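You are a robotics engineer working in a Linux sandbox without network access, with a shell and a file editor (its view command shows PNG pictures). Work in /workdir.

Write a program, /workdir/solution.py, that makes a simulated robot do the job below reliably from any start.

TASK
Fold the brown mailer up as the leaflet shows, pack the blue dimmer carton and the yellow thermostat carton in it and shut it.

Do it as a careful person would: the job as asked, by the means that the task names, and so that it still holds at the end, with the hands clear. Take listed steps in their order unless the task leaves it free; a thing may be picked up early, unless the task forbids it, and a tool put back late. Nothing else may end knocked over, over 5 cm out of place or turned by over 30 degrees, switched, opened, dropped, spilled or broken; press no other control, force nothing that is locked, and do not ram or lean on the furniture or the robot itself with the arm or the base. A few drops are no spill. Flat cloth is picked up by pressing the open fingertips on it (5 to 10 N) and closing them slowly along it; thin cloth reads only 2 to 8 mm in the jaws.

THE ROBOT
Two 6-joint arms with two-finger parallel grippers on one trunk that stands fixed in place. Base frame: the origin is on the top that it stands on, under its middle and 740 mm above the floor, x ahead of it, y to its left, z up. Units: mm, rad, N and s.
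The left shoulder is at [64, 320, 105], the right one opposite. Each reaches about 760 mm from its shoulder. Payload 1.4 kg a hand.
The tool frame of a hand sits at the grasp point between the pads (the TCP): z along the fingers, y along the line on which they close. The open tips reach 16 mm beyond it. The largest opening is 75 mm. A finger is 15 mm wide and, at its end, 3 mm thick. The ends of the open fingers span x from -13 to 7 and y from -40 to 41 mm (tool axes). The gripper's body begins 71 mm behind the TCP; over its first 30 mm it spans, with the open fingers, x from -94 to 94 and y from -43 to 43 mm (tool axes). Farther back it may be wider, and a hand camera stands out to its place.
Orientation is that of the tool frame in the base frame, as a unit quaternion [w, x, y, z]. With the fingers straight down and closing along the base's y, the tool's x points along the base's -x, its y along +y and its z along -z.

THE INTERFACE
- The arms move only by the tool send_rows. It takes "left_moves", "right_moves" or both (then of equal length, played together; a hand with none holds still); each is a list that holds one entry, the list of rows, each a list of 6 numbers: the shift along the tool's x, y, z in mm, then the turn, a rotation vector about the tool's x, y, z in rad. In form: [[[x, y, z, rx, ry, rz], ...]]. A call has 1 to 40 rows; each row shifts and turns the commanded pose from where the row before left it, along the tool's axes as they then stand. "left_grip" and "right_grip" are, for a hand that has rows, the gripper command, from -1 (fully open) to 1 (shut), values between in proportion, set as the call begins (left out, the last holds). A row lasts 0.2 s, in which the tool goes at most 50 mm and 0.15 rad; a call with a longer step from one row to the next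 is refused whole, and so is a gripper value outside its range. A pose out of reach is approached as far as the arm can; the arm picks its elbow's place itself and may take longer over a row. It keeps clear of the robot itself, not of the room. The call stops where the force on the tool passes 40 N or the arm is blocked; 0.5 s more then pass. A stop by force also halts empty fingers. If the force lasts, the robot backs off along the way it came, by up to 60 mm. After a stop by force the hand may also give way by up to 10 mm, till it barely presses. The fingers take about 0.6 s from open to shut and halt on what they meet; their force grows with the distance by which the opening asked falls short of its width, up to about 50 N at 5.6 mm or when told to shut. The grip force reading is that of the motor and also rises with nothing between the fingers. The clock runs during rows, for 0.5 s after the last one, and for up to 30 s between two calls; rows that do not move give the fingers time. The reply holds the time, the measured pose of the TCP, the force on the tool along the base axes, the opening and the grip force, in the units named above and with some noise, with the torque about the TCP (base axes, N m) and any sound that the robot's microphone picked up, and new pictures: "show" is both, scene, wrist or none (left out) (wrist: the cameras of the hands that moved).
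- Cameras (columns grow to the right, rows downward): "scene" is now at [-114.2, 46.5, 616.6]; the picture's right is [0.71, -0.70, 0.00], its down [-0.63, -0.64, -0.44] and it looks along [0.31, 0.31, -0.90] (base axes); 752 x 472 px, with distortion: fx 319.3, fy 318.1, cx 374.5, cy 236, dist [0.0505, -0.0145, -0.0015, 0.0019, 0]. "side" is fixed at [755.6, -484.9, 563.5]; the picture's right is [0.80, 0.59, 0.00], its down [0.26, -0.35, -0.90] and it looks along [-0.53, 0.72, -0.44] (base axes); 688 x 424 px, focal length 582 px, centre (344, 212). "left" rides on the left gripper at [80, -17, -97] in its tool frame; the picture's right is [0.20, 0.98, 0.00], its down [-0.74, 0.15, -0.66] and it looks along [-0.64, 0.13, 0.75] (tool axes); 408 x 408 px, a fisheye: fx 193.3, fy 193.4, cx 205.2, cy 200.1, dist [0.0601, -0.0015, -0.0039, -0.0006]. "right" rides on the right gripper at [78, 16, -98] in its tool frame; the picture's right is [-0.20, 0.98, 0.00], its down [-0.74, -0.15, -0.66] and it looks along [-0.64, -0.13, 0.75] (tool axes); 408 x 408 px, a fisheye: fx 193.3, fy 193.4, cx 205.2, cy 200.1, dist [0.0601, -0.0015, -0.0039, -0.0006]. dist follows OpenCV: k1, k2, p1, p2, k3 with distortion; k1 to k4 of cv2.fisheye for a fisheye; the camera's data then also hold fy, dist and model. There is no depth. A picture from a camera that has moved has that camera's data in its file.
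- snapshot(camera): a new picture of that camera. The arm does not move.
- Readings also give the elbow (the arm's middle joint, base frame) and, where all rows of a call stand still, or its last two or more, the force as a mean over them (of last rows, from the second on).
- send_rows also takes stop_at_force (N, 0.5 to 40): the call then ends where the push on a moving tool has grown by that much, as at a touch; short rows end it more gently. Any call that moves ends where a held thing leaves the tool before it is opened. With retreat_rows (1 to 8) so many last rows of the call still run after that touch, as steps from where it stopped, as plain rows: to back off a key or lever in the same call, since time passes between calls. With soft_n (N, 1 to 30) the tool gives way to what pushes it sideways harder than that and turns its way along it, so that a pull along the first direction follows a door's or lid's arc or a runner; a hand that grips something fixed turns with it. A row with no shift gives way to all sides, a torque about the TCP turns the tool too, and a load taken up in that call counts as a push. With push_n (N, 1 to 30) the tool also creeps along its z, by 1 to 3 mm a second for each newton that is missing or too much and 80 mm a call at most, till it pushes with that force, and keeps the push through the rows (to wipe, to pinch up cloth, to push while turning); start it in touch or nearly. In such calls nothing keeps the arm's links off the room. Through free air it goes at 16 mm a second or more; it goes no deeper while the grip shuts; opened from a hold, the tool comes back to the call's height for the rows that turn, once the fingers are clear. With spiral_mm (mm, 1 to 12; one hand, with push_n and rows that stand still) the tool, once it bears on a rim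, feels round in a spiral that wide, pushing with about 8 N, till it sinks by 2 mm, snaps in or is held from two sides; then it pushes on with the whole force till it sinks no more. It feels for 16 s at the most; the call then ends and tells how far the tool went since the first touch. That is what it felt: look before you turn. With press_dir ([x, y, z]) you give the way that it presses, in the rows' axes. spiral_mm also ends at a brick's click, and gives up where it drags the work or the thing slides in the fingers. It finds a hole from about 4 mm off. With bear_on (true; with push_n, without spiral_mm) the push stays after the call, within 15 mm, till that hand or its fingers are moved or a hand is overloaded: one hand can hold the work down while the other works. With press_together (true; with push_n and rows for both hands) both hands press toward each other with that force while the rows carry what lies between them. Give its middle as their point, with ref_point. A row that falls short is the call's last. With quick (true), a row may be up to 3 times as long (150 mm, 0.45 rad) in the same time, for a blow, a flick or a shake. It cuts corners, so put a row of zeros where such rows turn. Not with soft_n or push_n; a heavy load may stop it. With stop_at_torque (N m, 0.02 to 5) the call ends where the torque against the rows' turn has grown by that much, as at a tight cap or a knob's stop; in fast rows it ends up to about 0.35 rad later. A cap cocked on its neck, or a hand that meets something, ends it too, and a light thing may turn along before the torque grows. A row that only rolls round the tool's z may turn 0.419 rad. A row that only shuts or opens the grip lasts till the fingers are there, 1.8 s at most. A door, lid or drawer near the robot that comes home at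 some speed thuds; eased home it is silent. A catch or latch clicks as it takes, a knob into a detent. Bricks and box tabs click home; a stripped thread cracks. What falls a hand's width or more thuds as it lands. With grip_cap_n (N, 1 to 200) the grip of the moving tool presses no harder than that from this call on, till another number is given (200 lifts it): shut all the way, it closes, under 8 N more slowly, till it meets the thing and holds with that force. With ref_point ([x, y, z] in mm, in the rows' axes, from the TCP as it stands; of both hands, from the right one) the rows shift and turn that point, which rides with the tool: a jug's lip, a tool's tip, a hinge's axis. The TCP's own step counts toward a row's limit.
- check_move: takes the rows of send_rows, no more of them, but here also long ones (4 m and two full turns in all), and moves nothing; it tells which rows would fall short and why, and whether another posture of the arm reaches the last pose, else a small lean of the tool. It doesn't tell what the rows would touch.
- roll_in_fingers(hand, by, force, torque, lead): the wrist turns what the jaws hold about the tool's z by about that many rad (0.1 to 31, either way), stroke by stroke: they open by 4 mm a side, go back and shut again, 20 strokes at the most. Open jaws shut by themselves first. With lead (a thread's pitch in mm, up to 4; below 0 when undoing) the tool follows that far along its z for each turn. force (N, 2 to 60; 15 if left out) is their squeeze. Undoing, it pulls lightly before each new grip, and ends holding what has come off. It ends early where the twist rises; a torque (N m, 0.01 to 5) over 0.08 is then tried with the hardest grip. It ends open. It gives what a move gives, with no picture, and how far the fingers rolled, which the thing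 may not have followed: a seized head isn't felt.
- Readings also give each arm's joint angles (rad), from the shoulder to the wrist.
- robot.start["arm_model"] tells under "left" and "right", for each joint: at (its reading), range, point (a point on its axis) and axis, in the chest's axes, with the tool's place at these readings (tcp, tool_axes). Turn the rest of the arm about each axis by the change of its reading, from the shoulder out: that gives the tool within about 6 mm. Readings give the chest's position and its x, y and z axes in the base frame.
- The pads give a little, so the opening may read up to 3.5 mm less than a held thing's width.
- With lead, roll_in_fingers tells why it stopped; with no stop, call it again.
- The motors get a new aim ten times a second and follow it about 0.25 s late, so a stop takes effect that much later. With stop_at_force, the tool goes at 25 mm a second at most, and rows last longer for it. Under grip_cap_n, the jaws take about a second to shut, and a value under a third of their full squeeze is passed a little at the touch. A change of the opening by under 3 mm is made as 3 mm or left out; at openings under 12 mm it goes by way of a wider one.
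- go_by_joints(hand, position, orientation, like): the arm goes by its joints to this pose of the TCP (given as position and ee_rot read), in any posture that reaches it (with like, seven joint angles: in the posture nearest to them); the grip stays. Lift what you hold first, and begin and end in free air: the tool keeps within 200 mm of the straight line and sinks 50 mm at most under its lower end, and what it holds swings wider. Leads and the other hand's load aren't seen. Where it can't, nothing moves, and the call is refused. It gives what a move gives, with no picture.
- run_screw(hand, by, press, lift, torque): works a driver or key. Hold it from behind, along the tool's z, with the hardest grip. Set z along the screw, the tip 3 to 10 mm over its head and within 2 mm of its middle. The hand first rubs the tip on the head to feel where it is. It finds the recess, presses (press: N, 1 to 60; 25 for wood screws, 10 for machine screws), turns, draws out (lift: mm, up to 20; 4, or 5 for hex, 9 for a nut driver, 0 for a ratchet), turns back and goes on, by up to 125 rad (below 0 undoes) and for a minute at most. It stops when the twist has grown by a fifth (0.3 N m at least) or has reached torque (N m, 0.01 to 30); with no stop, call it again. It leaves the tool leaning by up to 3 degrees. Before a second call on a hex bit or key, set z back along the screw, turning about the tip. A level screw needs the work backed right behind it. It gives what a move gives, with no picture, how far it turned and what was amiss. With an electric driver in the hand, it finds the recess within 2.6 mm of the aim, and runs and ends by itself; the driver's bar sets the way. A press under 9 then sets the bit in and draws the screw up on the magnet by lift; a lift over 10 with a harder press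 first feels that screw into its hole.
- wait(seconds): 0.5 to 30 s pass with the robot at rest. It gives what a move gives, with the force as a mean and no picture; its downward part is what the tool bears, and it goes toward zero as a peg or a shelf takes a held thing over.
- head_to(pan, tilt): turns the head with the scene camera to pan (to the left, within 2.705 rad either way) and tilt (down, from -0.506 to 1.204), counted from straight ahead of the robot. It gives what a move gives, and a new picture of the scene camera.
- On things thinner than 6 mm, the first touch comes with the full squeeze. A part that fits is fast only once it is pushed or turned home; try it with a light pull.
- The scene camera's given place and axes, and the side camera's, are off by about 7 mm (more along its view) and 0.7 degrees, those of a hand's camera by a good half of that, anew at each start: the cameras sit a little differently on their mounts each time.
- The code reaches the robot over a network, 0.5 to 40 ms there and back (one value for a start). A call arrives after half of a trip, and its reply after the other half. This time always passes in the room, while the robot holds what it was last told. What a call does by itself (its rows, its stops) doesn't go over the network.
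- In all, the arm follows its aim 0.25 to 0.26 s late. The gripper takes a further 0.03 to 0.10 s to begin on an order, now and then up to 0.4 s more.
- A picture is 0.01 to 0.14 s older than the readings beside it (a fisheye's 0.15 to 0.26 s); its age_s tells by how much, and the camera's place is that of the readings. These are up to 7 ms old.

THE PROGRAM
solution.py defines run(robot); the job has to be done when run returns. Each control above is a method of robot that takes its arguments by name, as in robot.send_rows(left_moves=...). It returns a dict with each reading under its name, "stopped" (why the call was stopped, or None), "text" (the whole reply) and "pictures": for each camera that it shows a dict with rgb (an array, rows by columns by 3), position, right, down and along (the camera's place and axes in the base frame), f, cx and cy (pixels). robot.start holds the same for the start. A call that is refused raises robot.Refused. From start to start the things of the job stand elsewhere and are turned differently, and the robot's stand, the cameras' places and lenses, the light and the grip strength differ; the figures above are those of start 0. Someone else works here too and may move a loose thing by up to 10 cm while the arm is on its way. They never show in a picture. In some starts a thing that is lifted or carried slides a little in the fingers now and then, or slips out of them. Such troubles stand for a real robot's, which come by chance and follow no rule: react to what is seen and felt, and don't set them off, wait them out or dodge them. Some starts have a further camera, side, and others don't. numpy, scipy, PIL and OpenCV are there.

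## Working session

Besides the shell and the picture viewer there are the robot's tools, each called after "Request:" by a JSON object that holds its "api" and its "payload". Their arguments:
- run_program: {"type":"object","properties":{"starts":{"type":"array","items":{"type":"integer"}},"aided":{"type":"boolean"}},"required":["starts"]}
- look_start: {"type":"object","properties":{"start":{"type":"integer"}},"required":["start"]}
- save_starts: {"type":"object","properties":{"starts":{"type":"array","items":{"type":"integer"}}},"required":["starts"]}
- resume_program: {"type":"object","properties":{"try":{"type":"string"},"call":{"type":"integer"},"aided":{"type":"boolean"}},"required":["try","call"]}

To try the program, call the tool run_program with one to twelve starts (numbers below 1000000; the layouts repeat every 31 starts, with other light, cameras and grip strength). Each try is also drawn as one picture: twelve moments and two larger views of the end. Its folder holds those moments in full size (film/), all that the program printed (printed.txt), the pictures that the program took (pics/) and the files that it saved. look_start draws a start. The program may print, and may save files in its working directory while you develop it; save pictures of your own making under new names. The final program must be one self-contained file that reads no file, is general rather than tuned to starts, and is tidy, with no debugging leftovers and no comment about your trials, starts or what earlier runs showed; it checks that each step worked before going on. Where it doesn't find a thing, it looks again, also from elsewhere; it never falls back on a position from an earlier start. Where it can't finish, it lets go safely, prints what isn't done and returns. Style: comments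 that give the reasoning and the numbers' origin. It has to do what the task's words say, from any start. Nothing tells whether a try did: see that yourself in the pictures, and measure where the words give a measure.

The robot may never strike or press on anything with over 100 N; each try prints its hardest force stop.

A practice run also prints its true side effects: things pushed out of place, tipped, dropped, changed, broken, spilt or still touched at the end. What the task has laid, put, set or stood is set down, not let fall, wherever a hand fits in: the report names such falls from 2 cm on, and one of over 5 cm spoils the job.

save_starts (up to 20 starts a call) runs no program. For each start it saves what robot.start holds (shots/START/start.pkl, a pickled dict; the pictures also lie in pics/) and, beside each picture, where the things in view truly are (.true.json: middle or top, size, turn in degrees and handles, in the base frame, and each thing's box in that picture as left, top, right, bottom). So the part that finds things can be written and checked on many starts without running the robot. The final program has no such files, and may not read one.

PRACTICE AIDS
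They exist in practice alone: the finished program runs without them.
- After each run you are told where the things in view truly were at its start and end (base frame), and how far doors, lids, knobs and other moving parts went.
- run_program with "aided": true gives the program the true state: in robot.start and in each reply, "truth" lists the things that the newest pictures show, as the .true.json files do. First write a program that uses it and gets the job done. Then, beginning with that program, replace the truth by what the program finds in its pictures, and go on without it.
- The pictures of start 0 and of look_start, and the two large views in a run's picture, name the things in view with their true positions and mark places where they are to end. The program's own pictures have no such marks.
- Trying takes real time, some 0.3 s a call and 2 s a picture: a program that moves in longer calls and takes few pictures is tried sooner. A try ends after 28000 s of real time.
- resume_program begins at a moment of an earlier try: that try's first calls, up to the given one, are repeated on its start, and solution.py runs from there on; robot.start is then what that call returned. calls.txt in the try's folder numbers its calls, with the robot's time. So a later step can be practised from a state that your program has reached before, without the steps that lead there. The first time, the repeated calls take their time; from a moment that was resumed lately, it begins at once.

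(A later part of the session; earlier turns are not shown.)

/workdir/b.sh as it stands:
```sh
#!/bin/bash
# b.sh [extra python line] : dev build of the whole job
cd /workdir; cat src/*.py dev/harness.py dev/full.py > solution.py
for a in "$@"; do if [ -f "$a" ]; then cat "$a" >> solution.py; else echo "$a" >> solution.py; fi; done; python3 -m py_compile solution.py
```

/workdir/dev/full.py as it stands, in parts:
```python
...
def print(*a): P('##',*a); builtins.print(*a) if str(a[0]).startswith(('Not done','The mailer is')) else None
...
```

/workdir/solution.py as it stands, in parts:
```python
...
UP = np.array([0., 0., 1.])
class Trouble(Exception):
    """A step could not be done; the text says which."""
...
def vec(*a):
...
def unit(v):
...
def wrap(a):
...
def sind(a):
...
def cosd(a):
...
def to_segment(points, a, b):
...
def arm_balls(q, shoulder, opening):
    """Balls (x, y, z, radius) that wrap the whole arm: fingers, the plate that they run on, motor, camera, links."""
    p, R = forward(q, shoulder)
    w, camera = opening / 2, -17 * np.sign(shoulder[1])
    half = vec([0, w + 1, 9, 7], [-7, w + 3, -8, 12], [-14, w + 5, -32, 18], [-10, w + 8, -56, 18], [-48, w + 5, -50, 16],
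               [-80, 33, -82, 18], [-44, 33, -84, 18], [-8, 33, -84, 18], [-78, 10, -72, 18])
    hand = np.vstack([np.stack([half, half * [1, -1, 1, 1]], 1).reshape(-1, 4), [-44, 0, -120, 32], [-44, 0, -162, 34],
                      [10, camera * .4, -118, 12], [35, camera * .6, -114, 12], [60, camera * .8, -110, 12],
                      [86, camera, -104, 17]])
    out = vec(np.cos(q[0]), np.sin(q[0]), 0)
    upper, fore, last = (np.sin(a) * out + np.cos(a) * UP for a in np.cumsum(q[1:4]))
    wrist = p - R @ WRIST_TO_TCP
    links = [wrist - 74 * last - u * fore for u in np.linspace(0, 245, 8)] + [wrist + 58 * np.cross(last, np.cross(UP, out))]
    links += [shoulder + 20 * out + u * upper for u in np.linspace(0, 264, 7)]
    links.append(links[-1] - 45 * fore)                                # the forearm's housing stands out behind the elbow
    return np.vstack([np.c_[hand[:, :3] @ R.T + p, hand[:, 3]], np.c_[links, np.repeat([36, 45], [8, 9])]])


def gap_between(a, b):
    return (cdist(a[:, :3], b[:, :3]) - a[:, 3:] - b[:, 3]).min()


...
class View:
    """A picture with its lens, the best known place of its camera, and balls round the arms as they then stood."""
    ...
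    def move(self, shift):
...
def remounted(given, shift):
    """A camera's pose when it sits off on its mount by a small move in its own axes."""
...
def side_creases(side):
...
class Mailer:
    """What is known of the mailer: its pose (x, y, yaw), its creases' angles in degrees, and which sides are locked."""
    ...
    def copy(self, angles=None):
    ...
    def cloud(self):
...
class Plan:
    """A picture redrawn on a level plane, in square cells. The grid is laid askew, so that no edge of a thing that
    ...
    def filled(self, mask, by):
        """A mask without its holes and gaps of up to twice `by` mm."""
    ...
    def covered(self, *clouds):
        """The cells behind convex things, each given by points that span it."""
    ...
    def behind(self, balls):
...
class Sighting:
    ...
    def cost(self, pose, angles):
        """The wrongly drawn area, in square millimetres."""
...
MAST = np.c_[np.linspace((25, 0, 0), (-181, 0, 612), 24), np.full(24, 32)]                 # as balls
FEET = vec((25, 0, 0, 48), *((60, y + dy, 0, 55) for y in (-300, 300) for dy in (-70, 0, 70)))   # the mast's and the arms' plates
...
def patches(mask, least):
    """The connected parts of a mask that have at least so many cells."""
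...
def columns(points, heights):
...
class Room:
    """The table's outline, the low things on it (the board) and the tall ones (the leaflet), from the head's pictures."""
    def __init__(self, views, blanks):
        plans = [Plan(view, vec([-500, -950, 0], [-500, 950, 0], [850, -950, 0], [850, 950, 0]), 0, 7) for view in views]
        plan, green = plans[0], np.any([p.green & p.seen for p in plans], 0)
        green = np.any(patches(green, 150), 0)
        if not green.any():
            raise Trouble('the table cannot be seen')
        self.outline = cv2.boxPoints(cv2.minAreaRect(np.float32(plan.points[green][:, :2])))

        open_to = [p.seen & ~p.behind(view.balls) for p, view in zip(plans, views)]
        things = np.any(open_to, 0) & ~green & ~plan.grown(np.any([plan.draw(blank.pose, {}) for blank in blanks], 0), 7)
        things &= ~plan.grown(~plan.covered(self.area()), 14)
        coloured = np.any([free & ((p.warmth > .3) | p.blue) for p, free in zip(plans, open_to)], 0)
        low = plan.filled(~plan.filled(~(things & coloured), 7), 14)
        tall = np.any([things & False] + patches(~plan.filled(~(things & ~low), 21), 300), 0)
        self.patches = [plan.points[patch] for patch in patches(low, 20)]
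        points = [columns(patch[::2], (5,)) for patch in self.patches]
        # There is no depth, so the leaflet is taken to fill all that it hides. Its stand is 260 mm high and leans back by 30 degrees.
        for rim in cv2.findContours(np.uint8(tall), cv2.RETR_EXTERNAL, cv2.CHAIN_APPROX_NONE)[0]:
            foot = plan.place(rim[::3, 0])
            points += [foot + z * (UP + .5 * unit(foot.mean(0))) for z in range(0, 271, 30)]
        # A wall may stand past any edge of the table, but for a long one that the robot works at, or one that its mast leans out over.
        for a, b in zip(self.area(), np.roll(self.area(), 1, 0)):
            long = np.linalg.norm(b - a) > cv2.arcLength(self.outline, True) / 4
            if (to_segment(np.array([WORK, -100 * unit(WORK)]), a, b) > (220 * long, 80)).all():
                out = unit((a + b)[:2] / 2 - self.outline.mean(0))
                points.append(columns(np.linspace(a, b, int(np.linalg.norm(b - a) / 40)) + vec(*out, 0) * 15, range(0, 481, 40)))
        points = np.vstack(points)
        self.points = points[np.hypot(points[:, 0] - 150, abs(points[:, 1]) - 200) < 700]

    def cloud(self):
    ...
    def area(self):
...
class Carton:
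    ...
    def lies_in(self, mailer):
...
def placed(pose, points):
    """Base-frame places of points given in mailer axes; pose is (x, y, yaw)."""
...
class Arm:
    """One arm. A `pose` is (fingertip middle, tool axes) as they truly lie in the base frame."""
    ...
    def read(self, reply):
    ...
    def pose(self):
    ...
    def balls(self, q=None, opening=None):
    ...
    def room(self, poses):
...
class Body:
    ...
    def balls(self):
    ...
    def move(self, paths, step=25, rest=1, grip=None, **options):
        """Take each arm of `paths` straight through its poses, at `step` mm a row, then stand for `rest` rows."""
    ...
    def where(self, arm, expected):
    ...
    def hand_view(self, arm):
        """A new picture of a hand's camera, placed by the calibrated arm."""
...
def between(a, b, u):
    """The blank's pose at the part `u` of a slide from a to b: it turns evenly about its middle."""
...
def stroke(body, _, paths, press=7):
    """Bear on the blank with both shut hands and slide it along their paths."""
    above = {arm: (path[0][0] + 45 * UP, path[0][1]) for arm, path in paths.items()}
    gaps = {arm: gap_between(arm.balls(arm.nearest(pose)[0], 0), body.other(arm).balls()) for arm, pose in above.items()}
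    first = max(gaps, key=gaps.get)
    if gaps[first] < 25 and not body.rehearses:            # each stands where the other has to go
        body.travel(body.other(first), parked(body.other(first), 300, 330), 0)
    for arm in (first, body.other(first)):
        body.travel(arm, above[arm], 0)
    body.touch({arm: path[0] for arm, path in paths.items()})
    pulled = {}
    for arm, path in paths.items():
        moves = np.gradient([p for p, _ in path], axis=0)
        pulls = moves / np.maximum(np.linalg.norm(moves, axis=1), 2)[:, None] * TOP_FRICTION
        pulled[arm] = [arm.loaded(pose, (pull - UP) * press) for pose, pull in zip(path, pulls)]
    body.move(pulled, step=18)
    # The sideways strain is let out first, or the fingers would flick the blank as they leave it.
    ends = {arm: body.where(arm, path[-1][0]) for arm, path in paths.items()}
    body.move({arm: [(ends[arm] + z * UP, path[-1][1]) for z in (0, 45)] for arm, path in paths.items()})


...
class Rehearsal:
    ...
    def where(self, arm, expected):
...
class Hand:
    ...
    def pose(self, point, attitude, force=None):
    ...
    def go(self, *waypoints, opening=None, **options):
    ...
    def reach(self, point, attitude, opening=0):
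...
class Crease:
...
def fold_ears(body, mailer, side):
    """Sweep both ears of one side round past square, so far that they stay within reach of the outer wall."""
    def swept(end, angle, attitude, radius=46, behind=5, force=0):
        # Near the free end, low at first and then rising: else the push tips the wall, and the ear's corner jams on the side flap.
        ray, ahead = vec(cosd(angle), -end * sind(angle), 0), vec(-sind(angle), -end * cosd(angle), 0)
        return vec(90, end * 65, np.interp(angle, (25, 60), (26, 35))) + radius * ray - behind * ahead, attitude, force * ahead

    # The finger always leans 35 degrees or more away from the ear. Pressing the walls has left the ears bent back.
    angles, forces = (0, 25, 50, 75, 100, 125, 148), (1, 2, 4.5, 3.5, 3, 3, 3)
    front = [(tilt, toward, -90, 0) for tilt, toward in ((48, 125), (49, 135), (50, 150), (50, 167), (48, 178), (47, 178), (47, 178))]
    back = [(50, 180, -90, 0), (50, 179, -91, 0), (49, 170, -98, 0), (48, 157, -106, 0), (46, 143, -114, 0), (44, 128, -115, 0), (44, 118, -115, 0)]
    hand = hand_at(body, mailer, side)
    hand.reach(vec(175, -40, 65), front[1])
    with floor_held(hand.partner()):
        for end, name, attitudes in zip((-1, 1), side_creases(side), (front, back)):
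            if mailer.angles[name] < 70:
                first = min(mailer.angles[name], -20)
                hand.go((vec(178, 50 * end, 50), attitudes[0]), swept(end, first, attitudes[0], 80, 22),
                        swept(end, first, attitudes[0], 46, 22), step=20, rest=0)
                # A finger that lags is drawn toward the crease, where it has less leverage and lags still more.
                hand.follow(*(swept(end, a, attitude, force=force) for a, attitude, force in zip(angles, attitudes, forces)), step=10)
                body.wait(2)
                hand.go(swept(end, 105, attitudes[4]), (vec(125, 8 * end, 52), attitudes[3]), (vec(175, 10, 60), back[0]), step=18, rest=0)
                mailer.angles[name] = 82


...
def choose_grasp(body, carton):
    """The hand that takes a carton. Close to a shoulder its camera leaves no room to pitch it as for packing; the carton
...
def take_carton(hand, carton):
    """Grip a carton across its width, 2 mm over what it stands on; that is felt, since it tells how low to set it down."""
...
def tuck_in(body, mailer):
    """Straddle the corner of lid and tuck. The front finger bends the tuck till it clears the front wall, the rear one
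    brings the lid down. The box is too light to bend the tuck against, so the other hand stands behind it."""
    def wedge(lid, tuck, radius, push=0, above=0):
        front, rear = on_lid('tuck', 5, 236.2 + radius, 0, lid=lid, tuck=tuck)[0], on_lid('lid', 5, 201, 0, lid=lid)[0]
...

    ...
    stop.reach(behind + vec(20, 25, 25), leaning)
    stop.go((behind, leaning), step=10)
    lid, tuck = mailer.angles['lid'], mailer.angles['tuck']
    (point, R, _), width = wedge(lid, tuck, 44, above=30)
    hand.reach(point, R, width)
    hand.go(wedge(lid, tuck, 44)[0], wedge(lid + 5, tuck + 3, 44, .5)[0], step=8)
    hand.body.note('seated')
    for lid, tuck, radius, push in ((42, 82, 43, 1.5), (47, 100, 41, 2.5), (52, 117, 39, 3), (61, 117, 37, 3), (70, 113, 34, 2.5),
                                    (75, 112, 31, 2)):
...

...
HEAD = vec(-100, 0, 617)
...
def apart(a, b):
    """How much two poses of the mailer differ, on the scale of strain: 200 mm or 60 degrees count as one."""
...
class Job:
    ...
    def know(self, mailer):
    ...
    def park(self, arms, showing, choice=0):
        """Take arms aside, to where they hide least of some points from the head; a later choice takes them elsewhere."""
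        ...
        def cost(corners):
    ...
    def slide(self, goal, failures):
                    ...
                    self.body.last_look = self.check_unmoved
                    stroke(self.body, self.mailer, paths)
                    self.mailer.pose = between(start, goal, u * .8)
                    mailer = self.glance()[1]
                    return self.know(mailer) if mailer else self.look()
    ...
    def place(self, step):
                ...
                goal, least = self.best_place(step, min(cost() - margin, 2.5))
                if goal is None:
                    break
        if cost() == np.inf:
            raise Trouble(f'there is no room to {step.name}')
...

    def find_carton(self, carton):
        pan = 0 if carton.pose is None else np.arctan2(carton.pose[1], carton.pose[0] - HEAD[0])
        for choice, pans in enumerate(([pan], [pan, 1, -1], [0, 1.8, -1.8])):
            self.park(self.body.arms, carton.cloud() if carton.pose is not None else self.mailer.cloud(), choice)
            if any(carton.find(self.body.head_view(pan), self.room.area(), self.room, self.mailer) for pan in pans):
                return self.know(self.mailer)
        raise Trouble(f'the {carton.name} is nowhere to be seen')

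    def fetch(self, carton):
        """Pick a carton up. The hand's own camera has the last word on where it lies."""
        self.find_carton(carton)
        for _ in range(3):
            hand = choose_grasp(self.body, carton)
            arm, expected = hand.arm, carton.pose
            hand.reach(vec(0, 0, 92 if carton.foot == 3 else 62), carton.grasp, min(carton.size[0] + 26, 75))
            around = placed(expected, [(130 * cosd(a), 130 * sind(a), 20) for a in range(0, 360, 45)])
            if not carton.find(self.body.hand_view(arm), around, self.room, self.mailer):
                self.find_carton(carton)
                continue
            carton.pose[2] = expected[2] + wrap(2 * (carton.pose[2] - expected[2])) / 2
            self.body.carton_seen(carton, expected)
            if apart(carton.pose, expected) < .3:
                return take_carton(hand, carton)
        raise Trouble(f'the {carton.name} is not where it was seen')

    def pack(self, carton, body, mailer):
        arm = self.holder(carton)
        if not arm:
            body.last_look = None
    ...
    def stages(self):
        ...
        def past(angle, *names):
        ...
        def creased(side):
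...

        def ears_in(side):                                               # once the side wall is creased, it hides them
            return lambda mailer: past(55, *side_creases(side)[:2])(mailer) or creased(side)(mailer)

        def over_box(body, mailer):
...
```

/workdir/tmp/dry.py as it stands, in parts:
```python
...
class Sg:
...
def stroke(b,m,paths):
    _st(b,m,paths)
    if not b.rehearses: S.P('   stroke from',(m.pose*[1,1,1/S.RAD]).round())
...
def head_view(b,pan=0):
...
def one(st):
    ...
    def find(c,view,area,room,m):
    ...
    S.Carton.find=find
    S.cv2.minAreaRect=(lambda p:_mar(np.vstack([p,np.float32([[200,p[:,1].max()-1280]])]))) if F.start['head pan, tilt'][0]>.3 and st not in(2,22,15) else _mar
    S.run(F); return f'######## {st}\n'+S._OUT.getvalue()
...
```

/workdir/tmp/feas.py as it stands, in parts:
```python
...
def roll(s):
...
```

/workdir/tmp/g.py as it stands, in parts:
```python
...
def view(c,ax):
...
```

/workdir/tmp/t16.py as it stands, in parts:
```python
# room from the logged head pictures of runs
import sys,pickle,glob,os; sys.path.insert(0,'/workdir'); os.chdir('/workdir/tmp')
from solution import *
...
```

```bash
cd /workdir; python3 - <<'E'
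import re,glob
for f in sorted(glob.glob('runs/09[1-5]_start*/out.txt')):
    for l in open(f):
        if not re.match(r'\d+ t\d+ seen',l): continue
        A={m[1]:(int(m[2]),int(m[3]) if m[3] else int(m[2])) for m in re.finditer(r' ([a-z]+[+-]?)(-?\d+)(?:\((-?\d+)\))?',l.split(' s',2)[-1])}
        # keys like fe+ ; 'fe-11' ambiguous -> handled by regex order
        for s in '+-':
            cr=sum(A.get(k+s,(0,0))[0] for k in 'oti')
            for e in('fe','be'):
                v=A.get(e+s)
                if cr>72 and v and v[0]<56: print(f[5:-8],l.split()[0],e+s,v,cr)
E
```

```text
091_start23 379 fe- (42, 87) 160
091_start23 399 fe- (30, 88) 159
091_start23 408 fe- (32, 32) 159
091_start23 442 fe- (32, 32) 167
091_start34 374 be- (22, 22) 229
091_start34 412 fe- (44, 86) 137
091_start34 449 fe- (49, 88) 162
091_start34 458 fe- (50, 85) 165
091_start42 318 fe+ (23, 89) 158
091_start42 338 fe+ (27, 89) 158
091_start42 347 fe+ (24, 89) 157
091_start42 367 fe+ (27, 89) 157
091_start42 376 fe+ (26, 89) 157
091_start42 413 fe+ (26, 89) 159
091_start42 422 fe+ (23, 89) 160
091_start42 456 fe+ (24, 89) 159
091_start56 411 fe+ (29, 87) 162
091_start56 420 fe+ (22, 86) 160
091_start56 438 fe+ (26, 86) 160
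091_start56 447 fe+ (27, 27) 159
091_start56 465 fe+ (27, 27) 159
095_start115 333 fe+ (-34, -34) 108
095_start115 333 be+ (50, 50) 108
095_start115 342 fe+ (-33, -33) 106
095_start115 342 be+ (48, 48) 106
095_start115 379 fe+ (-35, -35) 106
095_start115 379 be+ (49, 49) 106
095_start115 388 fe+ (-35, -35) 107
095_start115 388 be+ (50, 50) 107
095_start115 402 fe+ (-36, -36) 105
095_start115 402 be+ (50, 50) 105
095_start115 418 fe+ (-37, -37) 106
095_start115 418 be+ (53, 48) 106
095_start115 447 fe+ (-54, -54) 158
095_start115 476 fe+ (-53, -53) 159
095_start115 476 be+ (48, 48) 159
095_start115 485 fe+ (-52, -52) 153
095_start115 485 be+ (47, 47) 153
095_start115 514 fe+ (-54, -54) 146
095_start115 514 be+ (53, 53) 146
095_start115 543 fe+ (-55, -55) 146
095_start115 543 be+ (54, 54) 146
095_start115 552 fe+ (-56, -56) 181
095_start115 552 be+ (55, 62) 181
095_start115 581 fe+ (-56, -56) 184
095_start115 581 be+ (55, 55) 184
```

```bash
cd /workdir; cat > tmp/e1.py <<'E'
import sys; sys.path.insert(0,'/workdir/tmp'); from ed import *
sub('i_lid',"lid, tuck = mailer.angles['lid'], mailer.angles['tuck']","lid, tuck = mailer.angles['lid'], 62                              # the head sees the tuck edge on; this is its rest")
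sub('i_lid',"wedge(lid, tuck, 44, above=30)","wedge(lid, tuck, 47, above=30)")
sub('i_lid',"hand.go(wedge(lid, tuck, 44)[0], wedge(lid + 5, tuck + 3, 44, .5)[0], step=8)","hand.go(wedge(lid, tuck, 47)[0], wedge(lid + 5, tuck + 3, 47, .5)[0], step=8)")
sub('i_lid',"(42, 82, 43, 1.5), (47, 100, 41, 2.5)","(42, 82, 46, 1.5), (47, 100, 43, 2.5)")
# elbow
between('a_geom',"    links = [wrist - 74 * last","def gap_between",'''    across = np.cross(UP, out)
    links = [wrist - 74 * last - u * fore for u in np.linspace(0, 245, 8)] + [wrist + 58 * np.cross(last, across)]
    links += [shoulder + 20 * out + u * upper for u in np.linspace(0, 264, 7)]
    links += [links[-1] - 18 * fore + u * across for u in (-25, 25)]     # the elbow's housing is wider, and stands out behind
    return np.vstack([np.c_[hand[:, :3] @ R.T + p, hand[:, 3]], np.c_[links, np.repeat([36, 45], [8, 10])]])


''')
sub('b4_room',"        green = np.any(patches(green, 150), 0)\n","        green = np.any(patches(~plan.filled(~green, 28), 150), 0)        # without thin things of a like colour, such as a rack's posts\n")
sub('b4_room','''                out = unit((a + b)[:2] / 2 - self.outline.mean(0))
                points.append(columns(np.linspace(a, b, int(np.linalg.norm(b - a) / 40)) + vec(*out, 0) * 15, range(0, 481, 40)))
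''','''                along = np.arange(-200, np.linalg.norm(b - a) + 200, 40)
                points.append(columns(a + along[:, None] * unit(b - a), range(0, 481, 40)))
''')
sub('b4_room',"# A wall may stand past any edge","# A wall may run along any edge")
between('e_drag',"    body.move(pulled, step=18)","    # The sideways strain",'''    # It goes by thirds: a fingertip that slips off the card sticks on the table. One that keeps hold lags by under 35 mm.
    for k in (2, 4, 6):
        body.move({arm: poses[k - 1:k + 1] for arm, poses in pulled.items()}, step=18, rest=k // 6)
        if any(np.linalg.norm((body.where(arm, poses[k][0]) - poses[k][0])[:2]) > 70 for arm, poses in pulled.items()):
            break
''')
sub('e_drag',"body.where(arm, path[-1][0]) for","body.where(arm, path[k][0]) for")
sub('e_drag',"path[-1][1]) for z in (0, 45)] for arm, path in paths.items()})","path[k][1]) for z in (0, 45)] for arm, path in paths.items()})\n    return k / 6")
sub('e_drag','slide it along their paths."""','slide it along their paths. Gives the part of them that was gone."""')
sub('j_job','''                    stroke(self.body, self.mailer, paths)
                    self.mailer.pose = between(start, goal, u * .8)
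''','''                    self.mailer.pose = between(start, goal, .8 * u * stroke(self.body, self.mailer, paths))
''')
sub('j_job',"                if goal is None:\n                    break\n","                if goal is None or apart(self.mailer.pose, goal) < .06 and cost() < np.inf:\n                    break\n")
sub('g_side','''                first = min(mailer.angles[name], -20)
                hand.go((vec(178, 50 * end, 50), attitudes[0]), swept(end, first, attitudes[0], 80, 22),
                        swept(end, first, attitudes[0], 46, 22), step=20, rest=0)''','''                first = min(mailer.angles[name], -32)
                hand.go((vec(180, 56 * end, 50), attitudes[0]), swept(end, first, attitudes[0], 72, 18),
                        swept(end, first, attitudes[0], 46, 20), step=20, rest=0)''')
sub('g_side',"has left the ears bent back.","has left the ears bent back by up to 45 degrees.")
sub('j_job','''        def ears_in(side):                                               # once the side wall is creased, it hides them
            return lambda mailer: past(55, *side_creases(side)[:2])(mailer) or creased(side)(mailer)
''','''        def ears_in(side):                                               # a creased side wall hides all but an ear that is left outside
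            return lambda mailer: past(5 if creased(side)(mailer) else 55, *side_creases(side)[:2])(mailer)
''')
between('j_job',"    def find_carton","    def pack(",'''    def find_carton(self, carton):
        """Look for a carton with the head, and tell whether it was found."""
        pan = 0 if carton.pose is None else np.arctan2(carton.pose[1], carton.pose[0] - HEAD[0])
        for choice, pans in enumerate(([pan], [pan, 1, -1], [0, 1.8, -1.8])):
            self.park(self.body.arms, carton.cloud() if carton.pose is not None else self.mailer.cloud(), choice)
            if any(carton.find(self.body.head_view(pan), self.room.area(), self.room, self.mailer) for pan in pans):
                self.know(self.mailer)
                return True
        return False

    def fetch(self, carton):
        """Pick a carton up. The lid may hide it from the head; the hand's own camera has the last word on where it lies."""
        seen = False
        for _ in range(3):
            if not (seen or self.find_carton(carton)) and carton.pose is None:
                break
            hand = choose_grasp(self.body, carton)
            arm, expected = hand.arm, carton.pose
            hand.reach(vec(0, 0, 92 if carton.foot == 3 else 62), carton.grasp, min(carton.size[0] + 26, 75))
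            around = placed(expected, [(130 * cosd(a), 130 * sind(a), 20) for a in range(0, 360, 45)])
            if seen := carton.find(self.body.hand_view(arm), around, self.room, self.mailer):
                carton.pose[2] = expected[2] + wrap(2 * (carton.pose[2] - expected[2])) / 2
                self.body.carton_seen(carton, expected)
                if apart(carton.pose, expected) < .3:
                    return take_carton(hand, carton)
        raise Trouble(f'the {carton.name} cannot be found')

''')
sub('j_job','''        self.find_carton(carton)
        carton.packed = carton.lies_in(mailer)''','''        carton.packed = self.find_carton(carton) and carton.lies_in(mailer)''')
E
python3 tmp/e1.py; ./b.sh; grep -n "class Rehearsal" -B2 solution.py | head; sed -i 's/^    _st(b,m,paths)$/    u=_st(b,m,paths)/; s/^    if not b.rehearses: S.P(.   stroke from.,(m.pose\*\[1,1,1\/S.RAD\]).round())$/&\n    return u/' tmp/dry.py; grep -n "def stroke" -A4 tmp/dry.py
cat >> tmp/t16.py <<'E'
E
cat > tmp/t17.py <<'E'
import sys,pickle,glob,os; sys.path.insert(0,'/workdir'); os.chdir('/workdir/tmp')
from solution import *
import builtins; print=builtins.print
for d in sorted(glob.glob(f'../runs/{sys.argv[1]}')):
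    fs=sorted(glob.glob(d+'/state*.pkl'))
    if not fs: continue
    s=pickle.load(open(fs[0],'rb')); L=pickle.load(open(d+'/log.pkl','rb'))
    H=[e for e in L[1:] if e['name']=='head_to']; k=[i for i,e in enumerate(H) if e['args']['pan']==1.0]
    V=[View(e['reply']['pictures']['scene'],MAST) for i in k[:2] for e in H[i:i+3]]
    for v in V: v.R,v.t=remounted(v.given,s['head'])
    R=Room(V,[Mailer((200,0,0))]); R1=Room(V[:3],[Mailer((200,0,0))])
    print(d[8:],int(d.split('start')[1])%31,R.outline.round().astype(int).tolist(),len(R.points),np.round(cv2.minAreaRect(R1.outline)[1]))
E
python3 tmp/t17.py '09[45]_start*'
```

```text
1256-
1257-
1258:class Rehearsal:
33:def stroke(b,m,paths):
34-    u=_st(b,m,paths)
35-    if not b.rehearses: S.P('   stroke from',(m.pose*[1,1,1/S.RAD]).round())
36-    return u
37-S.stroke=stroke
094_start62 0 [[-445, 797], [-439, -517], [360, -513], [355, 800]] 3148 [ 799. 1314.]
094_start64 2 [[-50, -646], [747, -646], [748, 657], [-49, 657]] 3528 [1302.  797.]
094_start65 3 [[-392, -818], [405, -820], [408, 497], [-389, 499]] 3175 [1317.  798.]
094_start67 5 [[-396, -511], [402, -513], [405, 792], [-393, 794]] 3068 [1304.  797.]
094_start70 8 [[-398, 794], [-390, -514], [409, -509], [401, 799]] 3390 [ 798. 1308.]
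094_start71 9 [[-346, -462], [452, -463], [456, 842], [-343, 844]] 3117 [1305.  798.]
094_start73 11 [[-448, -463], [351, -466], [355, 841], [-443, 844]] 3045 [1305.  799.]
094_start76 14 [[-444, -462], [352, -463], [354, 842], [-443, 843]] 2800 [1305.  797.]
094_start77 15 [[-782, -216], [-215, -786], [709, 134], [142, 704]] 2894 [1304.  804.]
094_start84 22 [[-53, 856], [-51, -445], [745, -444], [742, 858]] 3141 [ 796. 1300.]
094_start85 23 [[-395, 495], [-395, -814], [403, -814], [403, 495]] 3202 [ 797. 1309.]
094_start87 25 [[-443, -517], [354, -518], [355, 794], [-442, 794]] 2886 [1311.  798.]
095_start100 7 [[-396, -512], [403, -512], [404, 796], [-396, 797]] 3298 [1307.  800.]
095_start103 10 [[-399, 792], [-393, -516], [404, -512], [398, 795]] 3201 [ 796. 1308.]
095_start105 12 [[-394, -815], [402, -816], [405, 496], [-392, 498]] 3001 [1313.  796.]
095_start106 13 [[-394, -815], [403, -815], [403, 496], [-394, 496]] 3110 [ 797. 1310.]
095_start108 15 [[-781, -222], [-215, -785], [706, 139], [140, 703]] 2905 [1305.  799.]
095_start109 16 [[-350, -463], [453, -467], [459, 847], [-344, 851]] 2962 [1313.  803.]
095_start110 17 [[-394, -513], [403, -514], [405, 794], [-392, 795]] 2843 [1308.  796.]
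095_start115 22 [[-52, -445], [744, -447], [747, 860], [-49, 862]] 3094 [1305.  796.]
095_start94 1 [[-395, -513], [403, -514], [405, 795], [-393, 796]] 3087 [1308.  798.]
095_start95 2 [[-52, 660], [-50, -643], [746, -642], [744, 661]] 3621 [ 796. 1302.]
095_start97 4 [[-396, -814], [400, -818], [406, 494], [-390, 498]] 3049 [1313.  796.]
095_start99 6 [[-396, 840], [-394, -464], [400, -462], [398, 841]] 3085 [ 794. 1304.]
```

```bash
cd /workdir; sed -i 's/p\[:,1\].max()-1280/p[:,1].max()-1303/' tmp/dry.py; export OMP_NUM_THREADS=1 OPENBLAS_NUM_THREADS=1; time W=1 python3 tmp/dry.py 0 2 3 6 11 14 15 16 22 25 | grep -v "ideal\|^The mailer\|carry to\|why (0\.[0-4]\|^wall\|stroke from" | uniq -c | cut -c5-150
```

```text
  1 ######## 0
  1    plan raise the back wall: here inf -> [ 270. -125.   -6.] 0.92 cpu10
  1    plan raise the back wall: here 1.09 cpu18
  1       why (0.65, 'move', '(30 - self.room.suppor', 'right', 'prise', 1424, '[ 319. -195.    3.]')
  1    plan raise the front wall: here 0.85 cpu19
  1    plan fold the left ears in: here inf -> [280. -40. -90.] 0.41 cpu21
  1    plan fold the right ears in: here inf -> [265.  80. -80.] 0.60 cpu23
  1    plan crease the left side wall: here inf -> [280.   0. -90.] 0.37 cpu24
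  1    plan roll the left side wall over: here 0.73 -> [280. -40. -90.] 0.41 cpu26
  1    plan roll the right side wall over: here 0.74 -> [280.  40. -90.] 0.42 cpu28
  1    plan pack the blue dimmer carton: here 1.58 -> [235. -20. -90.] 0.47 cpu29
  1    plan fold the wings and the tuck: here inf -> [250.  20. -80.] 0.97 cpu35
  1       why (0.76, 'move', 'lean / (12 * RAD))', 'left', 'fold_wings', 1884, '[234. 169. 135.]')
  1    plan lower the lid: here 0.90 -> [235.  20. -90.] 0.49 cpu37
  1 ## The mailer is folded, packed and shut.
  1 calls 440 t 994.1999999999995 cpu 39 06:56:09
  1 ######## 2
  1    plan raise the back wall: here inf -> [210.  55. -26.] 1.48 cpu9
  1       why (1.18, 'lay', 'max(.35 - gaps[:, 0].m', '', 'strain', 2136, '')
  1    plan raise the back wall: here 1.50 cpu18
  1       why (1.2, 'lay', 'max(.35 - gaps[:, 0].m', '', 'strain', 2136, '')
  1    plan raise the front wall: here 1.50 -> [195. 115. -16.] 0.64 cpu20
  1    plan fold the right ears in: here inf -> [ 280.    0. -100.] 0.42 cpu22
  1    plan fold the left ears in: here inf -> [295.   0. -80.] 0.38 cpu23
  1    plan crease the left side wall: here inf -> [295.   0. -90.] 0.30 cpu25
  1 ## The mailer is folded, packed and shut.
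  1 calls 412 t 912.4000000000001 cpu 31 06:56:03
  1 ######## 3
  1    plan raise the back wall: here inf -> [285. -15. 196.] 0.30 cpu33
  1    plan fold the left ears in: here inf -> [295. -80. -90.] 0.50 cpu37
  1    plan fold the right ears in: here inf -> [ 325.  -20. -110.] 0.56 cpu39
  1    plan crease the left side wall: here 1.51 -> [340. -80. -90.] 0.53 cpu41
  1    plan crease the right side wall: here 0.53 -> [295.   0. -90.] 0.30 cpu42
  1    plan roll the left side wall over: here 1.39 -> [340. -20. -90.] 0.42 cpu43
  1    plan pack the blue dimmer carton: here 1.42 -> [295.   0. -90.] 0.30 cpu45
  1    plan fold the wings and the tuck: here 0.94 -> [295.  20. -90.] 0.40 cpu47
  1 ## The mailer is folded, packed and shut.
  1 calls 422 t 947.4 cpu 17 06:56:22
  1 ######## 6
  1    plan raise the back wall: here inf -> [285.  15. -16.] 0.32 cpu40
  1    plan fold the right ears in: here inf -> [340.  20. -80.] 0.51 cpu46
  1    plan fold the left ears in: here 0.76 -> [295.   0. -80.] 0.38 cpu47
  1    plan crease the left side wall: here inf -> [295.   0. -90.] 0.30 cpu49
  1    plan fold the wings and the tuck: here inf -> [310.  60. -80.] 0.54 cpu55
  1    plan lower the lid: here 0.54 cpu57
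  1 ## The mailer is folded, packed and shut.
  1 calls 405 t 897.5000000000003 cpu 19 06:56:30
  1 ######## 11
  1    plan raise the back wall: here inf -> [255.  35. -16.] 0.53 cpu52
  1    plan raise the back wall: here 0.51 cpu58
  1    plan raise the front wall: here 0.51 cpu59
  1    plan fold the right ears in: here inf -> [295.  60. -70.] 0.62 cpu61
  1    plan fold the left ears in: here inf -> [280. -40. -90.] 0.41 cpu62
  1    plan crease the right side wall: here 0.82 -> [295.   0. -90.] 0.30 cpu63
  1    plan pack the blue dimmer carton: here 1.41 -> [250.   0. -90.] 0.41 cpu66
  1    plan fold the wings and the tuck: here inf -> [280.  40. -80.] 1.21 cpu75
  1       why (1.02, 'lay', '(45 - self.room.suppor', '', 'strain', 2136, '')
  1    plan lower the lid: here 1.21 -> [250.  60. -90.] 0.49 cpu77
  1 ## The mailer is folded, packed and shut.
  1 calls 425 t 939.5000000000001 cpu 30 06:56:54
  1 ######## 14
  1    plan raise the back wall: here inf -> [285.  15. -16.] 0.30 cpu59
  1    plan raise the back wall: here 0.57 -> [285.  15. -16.] 0.30 cpu63
  1    plan fold the right ears in: here inf -> [310.  40. -70.] 0.57 cpu66
  1    plan fold the left ears in: here 0.62 -> [295.   0. -80.] 0.38 cpu68
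  1    plan crease the left side wall: here inf -> [295.   0. -90.] 0.30 cpu70
  1    plan pack the blue dimmer carton: here 1.03 -> [265.   0. -90.] 0.38 cpu72
  1    plan fold the wings and the tuck: here inf -> [310.  40. -80.] 1.57 cpu86
  1       why (1.38, 'lay', '(45 - self.room.suppor', '', 'strain', 2136, '')
  1    plan lower the lid: here 1.57 -> [265.  80. -90.] 0.51 cpu89
  1 ## The mailer is folded, packed and shut.
  1 calls 427 t 943.3 cpu 33 06:57:08
  1 ######## 15
  1    plan raise the back wall: here inf -> [ 285. -135.  176.] 1.49 cpu89
  1       why (0.99, 'move', 'lean / (12 * RAD))', 'right', 'raise_front_wall', 1538, '[ 170. -163.  -36.]')
  1    plan raise the back wall: here 1.52 cpu99
  1       why (1.03, 'move', '1 - (self.gaps(balls[:', 'left', 'raise_back_wall', 1499, '[337. -45.  -6.]')
  1    plan raise the front wall: here 1.11 -> [315. -65. -16.] 0.58 cpu100
  4 ## the hands cannot slide the blank
  1    plan fold the left ears in: here inf -> [205. -40. -90.] 0.55 cpu106
  1    plan fold the right ears in: here inf -> [220.  40. -90.] 0.51 cpu108
  1    plan crease the left side wall: here inf -> [250. -80. -80.] 0.61 cpu111
  1    plan crease the right side wall: here inf -> [235.   0. -80.] 0.53 cpu113
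  1    plan roll the left side wall over: here inf -> [ 280. -100.  -90.] 0.55 cpu114
  1    plan roll the right side wall over: here 0.91 -> [295. -80. -90.] 0.50 cpu116
  1    plan pack the blue dimmer carton: here 0.50 cpu117
  1    plan pack the yellow thermostat carton: here 0.50 cpu117
  1    plan fold the wings and the tuck: here inf -> [220.   0. -90.] 0.75 cpu122
  1       why (0.56, 'move', 'lean / (12 * RAD))', 'right', 'fold_wings', 1884, '[ 217. -126.  140.]')
  1 ## The mailer is folded, packed and shut.
  1 calls 421 t 976.7 cpu 45 06:57:45
  1 ######## 16
  1    plan raise the back wall: here inf -> [315.  15. -16.] 0.38 cpu93
  1    plan fold the right ears in: here inf -> [340.  20. -80.] 0.51 cpu98
  1    plan fold the left ears in: here inf -> [340. -40. -90.] 0.45 cpu100
  1    plan crease the right side wall: here 0.70 -> [295.   0. -90.] 0.30 cpu101
  1    plan fold the wings and the tuck: here inf -> [340. -20. -90.] 0.42 cpu107
  1    plan lower the lid: here 0.63 -> [325.  20. -90.] 0.39 cpu109
  1 ## The mailer is folded, packed and shut.
  1 calls 401 t 888.1 cpu 20 06:57:32
  1 ######## 22
  1    plan raise the back wall: here inf -> [225.  95. -16.] 1.50 cpu120
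  1       why (1.24, 'move', '1 - (self.gaps(balls[:', 'right', 'raise_back_wall', 1526, '[206. -81.  68.]')
  1    plan raise the back wall: here 1.95 -> [225.  95. -16.] 1.49 cpu139
  1       why (1.24, 'move', '1 - (self.gaps(balls[:', 'right', 'raise_back_wall', 1526, '[206. -81.  68.]')
  1    plan raise the front wall: here 1.15 -> [210.  95. -16.] 0.68 cpu142
  1    plan fold the right ears in: here inf -> [ 355.  140. -120.] 0.93 cpu149
  1    plan fold the left ears in: here inf -> [ 355.  140. -100.] 1.22 cpu160
  1       why (0.76, 'move', 'lean / (12 * RAD))', 'left', 'fold_ears', 1630, '[271. 275.  26.]')
  1    plan crease the right side wall: here 1.28 -> [355. 140. -90.] 0.69 cpu162
  1    plan crease the left side wall: here 0.68 -> [340.  60. -90.] 0.49 cpu163
  1    plan roll the right side wall over: here 0.87 -> [340.  80. -90.] 0.53 cpu164
  1    plan roll the left side wall over: here 0.53 cpu166
  1    plan pack the blue dimmer carton: here 0.53 -> [295.  20. -90.] 0.35 cpu166
  1    plan fold the wings and the tuck: here inf -> [325.  40. -80.] 0.51 cpu169
  1    plan lower the lid: here 0.76 -> [310.  60. -90.] 0.45 cpu172
  1 ## The mailer is folded, packed and shut.
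  1 calls 437 t 967.6999999999995 cpu 63 06:58:41
  1 ######## 25
  1    plan raise the back wall: here inf -> [255.  35. -16.] 0.53 cpu127
  1    plan raise the back wall: here 0.52 cpu131
  1    plan fold the left ears in: here inf -> [280. -40. -90.] 0.41 cpu132
  1    plan fold the right ears in: here inf -> [280.  80. -90.] 0.50 cpu134
  1    plan crease the left side wall: here 0.58 -> [295.   0. -90.] 0.33 cpu135
  1    plan pack the blue dimmer carton: here 1.46 -> [250.   0. -90.] 0.44 cpu139
  1    plan fold the wings and the tuck: here inf -> [265.  20. -80.] 0.90 cpu145
  1       why (0.73, 'move', '1 - (self.gaps(balls[:', 'left', 'fold_wings', 1884, '[249. 169. 135.]')
  1    plan lower the lid: here 0.87 -> [235.  20. -90.] 0.46 cpu147
  1 ## The mailer is folded, packed and shut.
  1 calls 418 t 944.8000000000005 cpu 24 06:58:11
real	3m13.801s
user	5m19.710s
sys	0m2.070s
```

```bash
cd /workdir; cat > tmp/t18.py <<'E'
import sys,pickle,glob,os; sys.path.insert(0,'/workdir'); os.chdir('/workdir/tmp')
from solution import *
import builtins; print=builtins.print
ims=[]
for n in sys.argv[1:]:
    d='../runs/'+n
    s=pickle.load(open(sorted(glob.glob(d+'/state*.pkl'))[0],'rb')); L=pickle.load(open(d+'/log.pkl','rb'))
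    H=[e for e in L[1:] if e['name']=='head_to']; k=[i for i,e in enumerate(H) if e['args']['pan']==1.0]
    V=[View(e['reply']['pictures']['scene'],MAST) for i in k[:2] for e in H[i:i+3]]
    for v in V: v.R,v.t=remounted(v.given,s['head'])
    plans=[Plan(view, vec([-500, -950, 0], [-500, 950, 0], [850, -950, 0], [850, 950, 0]), 0, 5) for view in V]
    C=np.array([np.where(p.seen[...,None],p.colour,-1) for p in plans]).max(0)
    im=np.uint8(np.clip(C,0,255))[...,::-1].copy(); cv2.putText(im,n[9:]+' L%d'%(int(n[9:])%31),(2,22),0,.8,(0,0,255),2); ims.append(im)
while len(ims)%4: ims.append(ims[0]*0)
cv2.imwrite('a.png',np.vstack([np.hstack(ims[i:i+4]) for i in range(0,len(ims),4)]))
E
python3 tmp/t18.py 094_start62 094_start64 094_start65 094_start73 095_start108 095_start109 095_start115 095_start105
```

```text
(no output)
```

View /workdir/tmp/a.png

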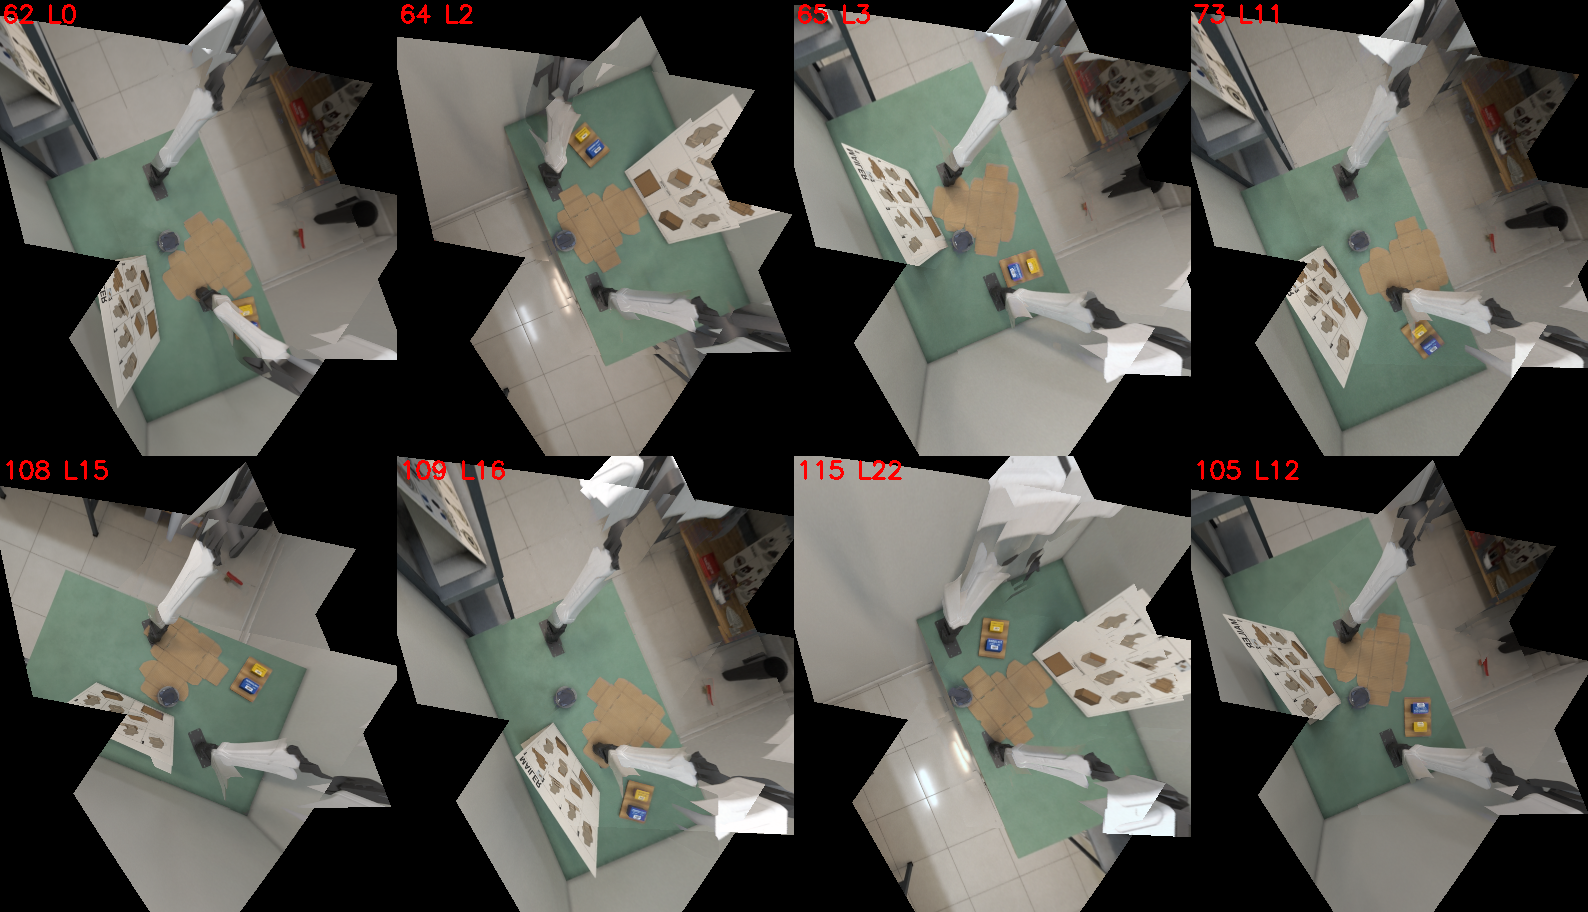

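```bash
cd /workdir; cat > tmp/t19.py <<'E'
import sys,pickle,glob,os; sys.path.insert(0,'/workdir'); os.chdir('/workdir/tmp')
from solution import *
import builtins; print=builtins.print
st=pickle.load(open('../shots/0/start.pkl','rb')); A={n:Arm(n,st) for n in('left','right')}
for d in sorted(glob.glob(f'../runs/{sys.argv[1]}')):
    s=pickle.load(open(sorted(glob.glob(d+'/state*.pkl'))[0],'rb')); L=pickle.load(open(d+'/log.pkl','rb')); H=[]
    for e in L[:60]:
        for a in A.values(): a.read(e['reply'])
        if e['name']=='head_to':
            for a in A.values(): a.offset=e['cmd'][a.name][1]
            v=View(e['reply']['pictures']['scene'],np.vstack([a.balls() for a in A.values()]+[MAST,FEET])); v.R,v.t=remounted(v.given,s['head']); H.append((e['args']['pan'],v))
    V=[v for i,(p,_) in enumerate(H) if p==1.0 for _,v in H[i:i+3]][:6]
    out=[]
    for VV in (V,):
        R=Room(VV,[Mailer((200,0,0))])
        plans=[Plan(view, vec([-500, -950, 0], [-500, 950, 0], [850, -950, 0], [850, 950, 0]), 0, 7) for view in VV]; plan=plans[0]
        open_to = [p.seen & ~p.behind(view.balls) for p, view in zip(plans, VV)]
        rel=np.array([np.where(o,p.colour[...,1]/np.median(p.colour[p.green&p.seen][:,1]),np.nan) for p,o in zip(plans,open_to)])
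        G=np.array([np.where(p.green,r,np.nan) for p,r in zip(plans,rel)])
        import warnings; warnings.simplefilter('ignore')
        mx=np.nanmax(rel,0); g=np.nanmedian(G,0); inside=plan.covered(R.area())
        for a,b in zip(R.area(),np.roll(R.area(),1,0)):
            dist=to_segment(plan.points,a,b); mid=(a+b)/2
            strip=(dist>15)&(dist<150)&~inside&~np.isnan(mx)
            out.append(f"({mid[0]:4.0f},{mid[1]:4.0f}) dark{(mx[strip]<.7).mean():.2f} ao{np.nanmedian(g[inside&(dist>7)&(dist<25)])/np.nanmedian(g[inside&(dist>70)&(dist<110)]):.2f}")
    print(d[13:],'L',int(d.split('start')[1])%31,' | '.join(out))
E
python3 tmp/t19.py '09[45]_start*'
```

```text
tart62 L 0 ( -45, 799) dark0.01 ao0.84 | (-442, 140) dark0.11 ao0.82 | ( -39,-515) dark0.24 ao1.03 | ( 357, 143) dark0.01 ao1.01
tart64 L 2 ( -50,   6) dark0.02 ao1.01 | ( 348,-646) dark0.01 ao0.82 | ( 747,   5) dark0.04 ao0.81 | ( 349, 657) dark0.13 ao1.02
tart65 L 3 (-391,-160) dark0.09 ao0.90 | (   6,-819) dark0.20 ao0.99 | ( 407,-161) dark0.01 ao1.00 | (   9, 498) dark0.01 ao0.84
tart67 L 5 (-395, 141) dark0.09 ao0.86 | (   3,-512) dark0.23 ao1.00 | ( 403, 140) dark0.02 ao1.02 | (   6, 793) dark0.00 ao0.87
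tart70 L 8 (   1, 797) dark0.00 ao0.86 | (-394, 140) dark0.10 ao0.83 | (   9,-512) dark0.23 ao1.01 | ( 405, 145) dark0.00 ao1.03
tart71 L 9 (-345, 191) dark0.09 ao0.85 | (  53,-463) dark0.20 ao0.97 | ( 454, 189) dark0.01 ao0.99 | (  56, 843) dark0.00 ao0.87
tart73 L 11 (-446, 191) dark0.11 ao0.85 | ( -49,-464) dark0.24 ao1.03 | ( 353, 188) dark0.01 ao1.16 | ( -44, 843) dark0.00 ao0.85
tart76 L 14 (-444, 190) dark0.11 ao0.80 | ( -46,-463) dark0.24 ao1.07 | ( 353, 189) dark0.01 ao1.12 | ( -44, 843) dark0.00 ao0.85
tart77 L 15 (-320, 244) dark0.00 ao0.88 | (-499,-501) dark0.00 ao1.02 | ( 247,-326) dark0.00 ao0.99 | ( 426, 419) dark0.01 ao0.87
tart84 L 22 ( 344, 857) dark0.02 ao1.03 | ( -52, 205) dark0.00 ao0.97 | ( 347,-445) dark0.00 ao0.78 | ( 744, 207) dark0.00 ao0.87
tart85 L 23 (   4, 495) dark0.00 ao0.83 | (-395,-159) dark0.09 ao0.84 | (   4,-814) dark0.20 ao1.00 | ( 403,-159) dark0.01 ao1.02
tart87 L 25 (-443, 139) dark0.16 ao0.84 | ( -44,-517) dark0.25 ao1.04 | ( 355, 138) dark0.01 ao1.11 | ( -43, 794) dark0.00 ao0.87
tart100 L 7 (-396, 143) dark0.09 ao0.81 | (   3,-512) dark0.21 ao1.01 | ( 404, 142) dark0.02 ao0.99 | (   4, 797) dark0.01 ao0.86
tart103 L 10 (  -1, 794) dark0.00 ao0.86 | (-396, 138) dark0.12 ao0.83 | (   5,-514) dark0.22 ao1.02 | ( 401, 141) dark0.02 ao1.09
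tart105 L 12 (-393,-158) dark0.10 ao0.81 | (   4,-815) dark0.25 ao0.99 | ( 403,-160) dark0.01 ao0.99 | (   6, 497) dark0.01 ao0.81
tart106 L 13 (-394,-159) dark0.10 ao0.85 | (   4,-815) dark0.22 ao0.99 | ( 403,-160) dark0.02 ao1.03 | (   5, 496) dark0.02 ao0.82
tart108 L 15 (-320, 241) dark0.00 ao0.88 | (-498,-503) dark0.00 ao1.03 | ( 246,-323) dark0.00 ao0.99 | ( 423, 421) dark0.01 ao0.86
tart109 L 16 (-347, 194) dark0.09 ao0.87 | (  51,-465) dark0.22 ao0.99 | ( 456, 190) dark0.01 ao0.94 | (  58, 849) dark0.00 ao0.87
tart110 L 17 (-393, 141) dark0.11 ao0.81 | (   5,-514) dark0.23 ao1.01 | ( 404, 140) dark0.01 ao1.07 | (   6, 794) dark0.00 ao0.86
tart115 L 22 ( -50, 208) dark0.00 ao0.93 | ( 346,-446) dark0.00 ao0.81 | ( 746, 206) dark0.02 ao0.86 | ( 349, 861) dark0.20 ao0.98
tart94 L 1 (-394, 141) dark0.08 ao0.82 | (   4,-514) dark0.21 ao1.02 | ( 404, 140) dark0.00 ao1.06 | (   6, 795) dark0.00 ao0.86
tart95 L 2 ( 346, 660) dark0.13 ao1.02 | ( -51,   9) dark0.01 ao1.02 | ( 348,-642) dark0.00 ao0.83 | ( 745,   9) dark0.04 ao0.83
tart97 L 4 (-393,-158) dark0.10 ao0.87 | (   2,-816) dark0.20 ao0.99 | ( 403,-162) dark0.01 ao0.99 | (   8, 496) dark0.00 ao0.83
tart99 L 6 (   1, 841) dark0.00 ao0.86 | (-395, 188) dark0.10 ao0.86 | (   3,-463) dark0.23 ao1.02 | ( 399, 190) dark0.01 ao1.09
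```

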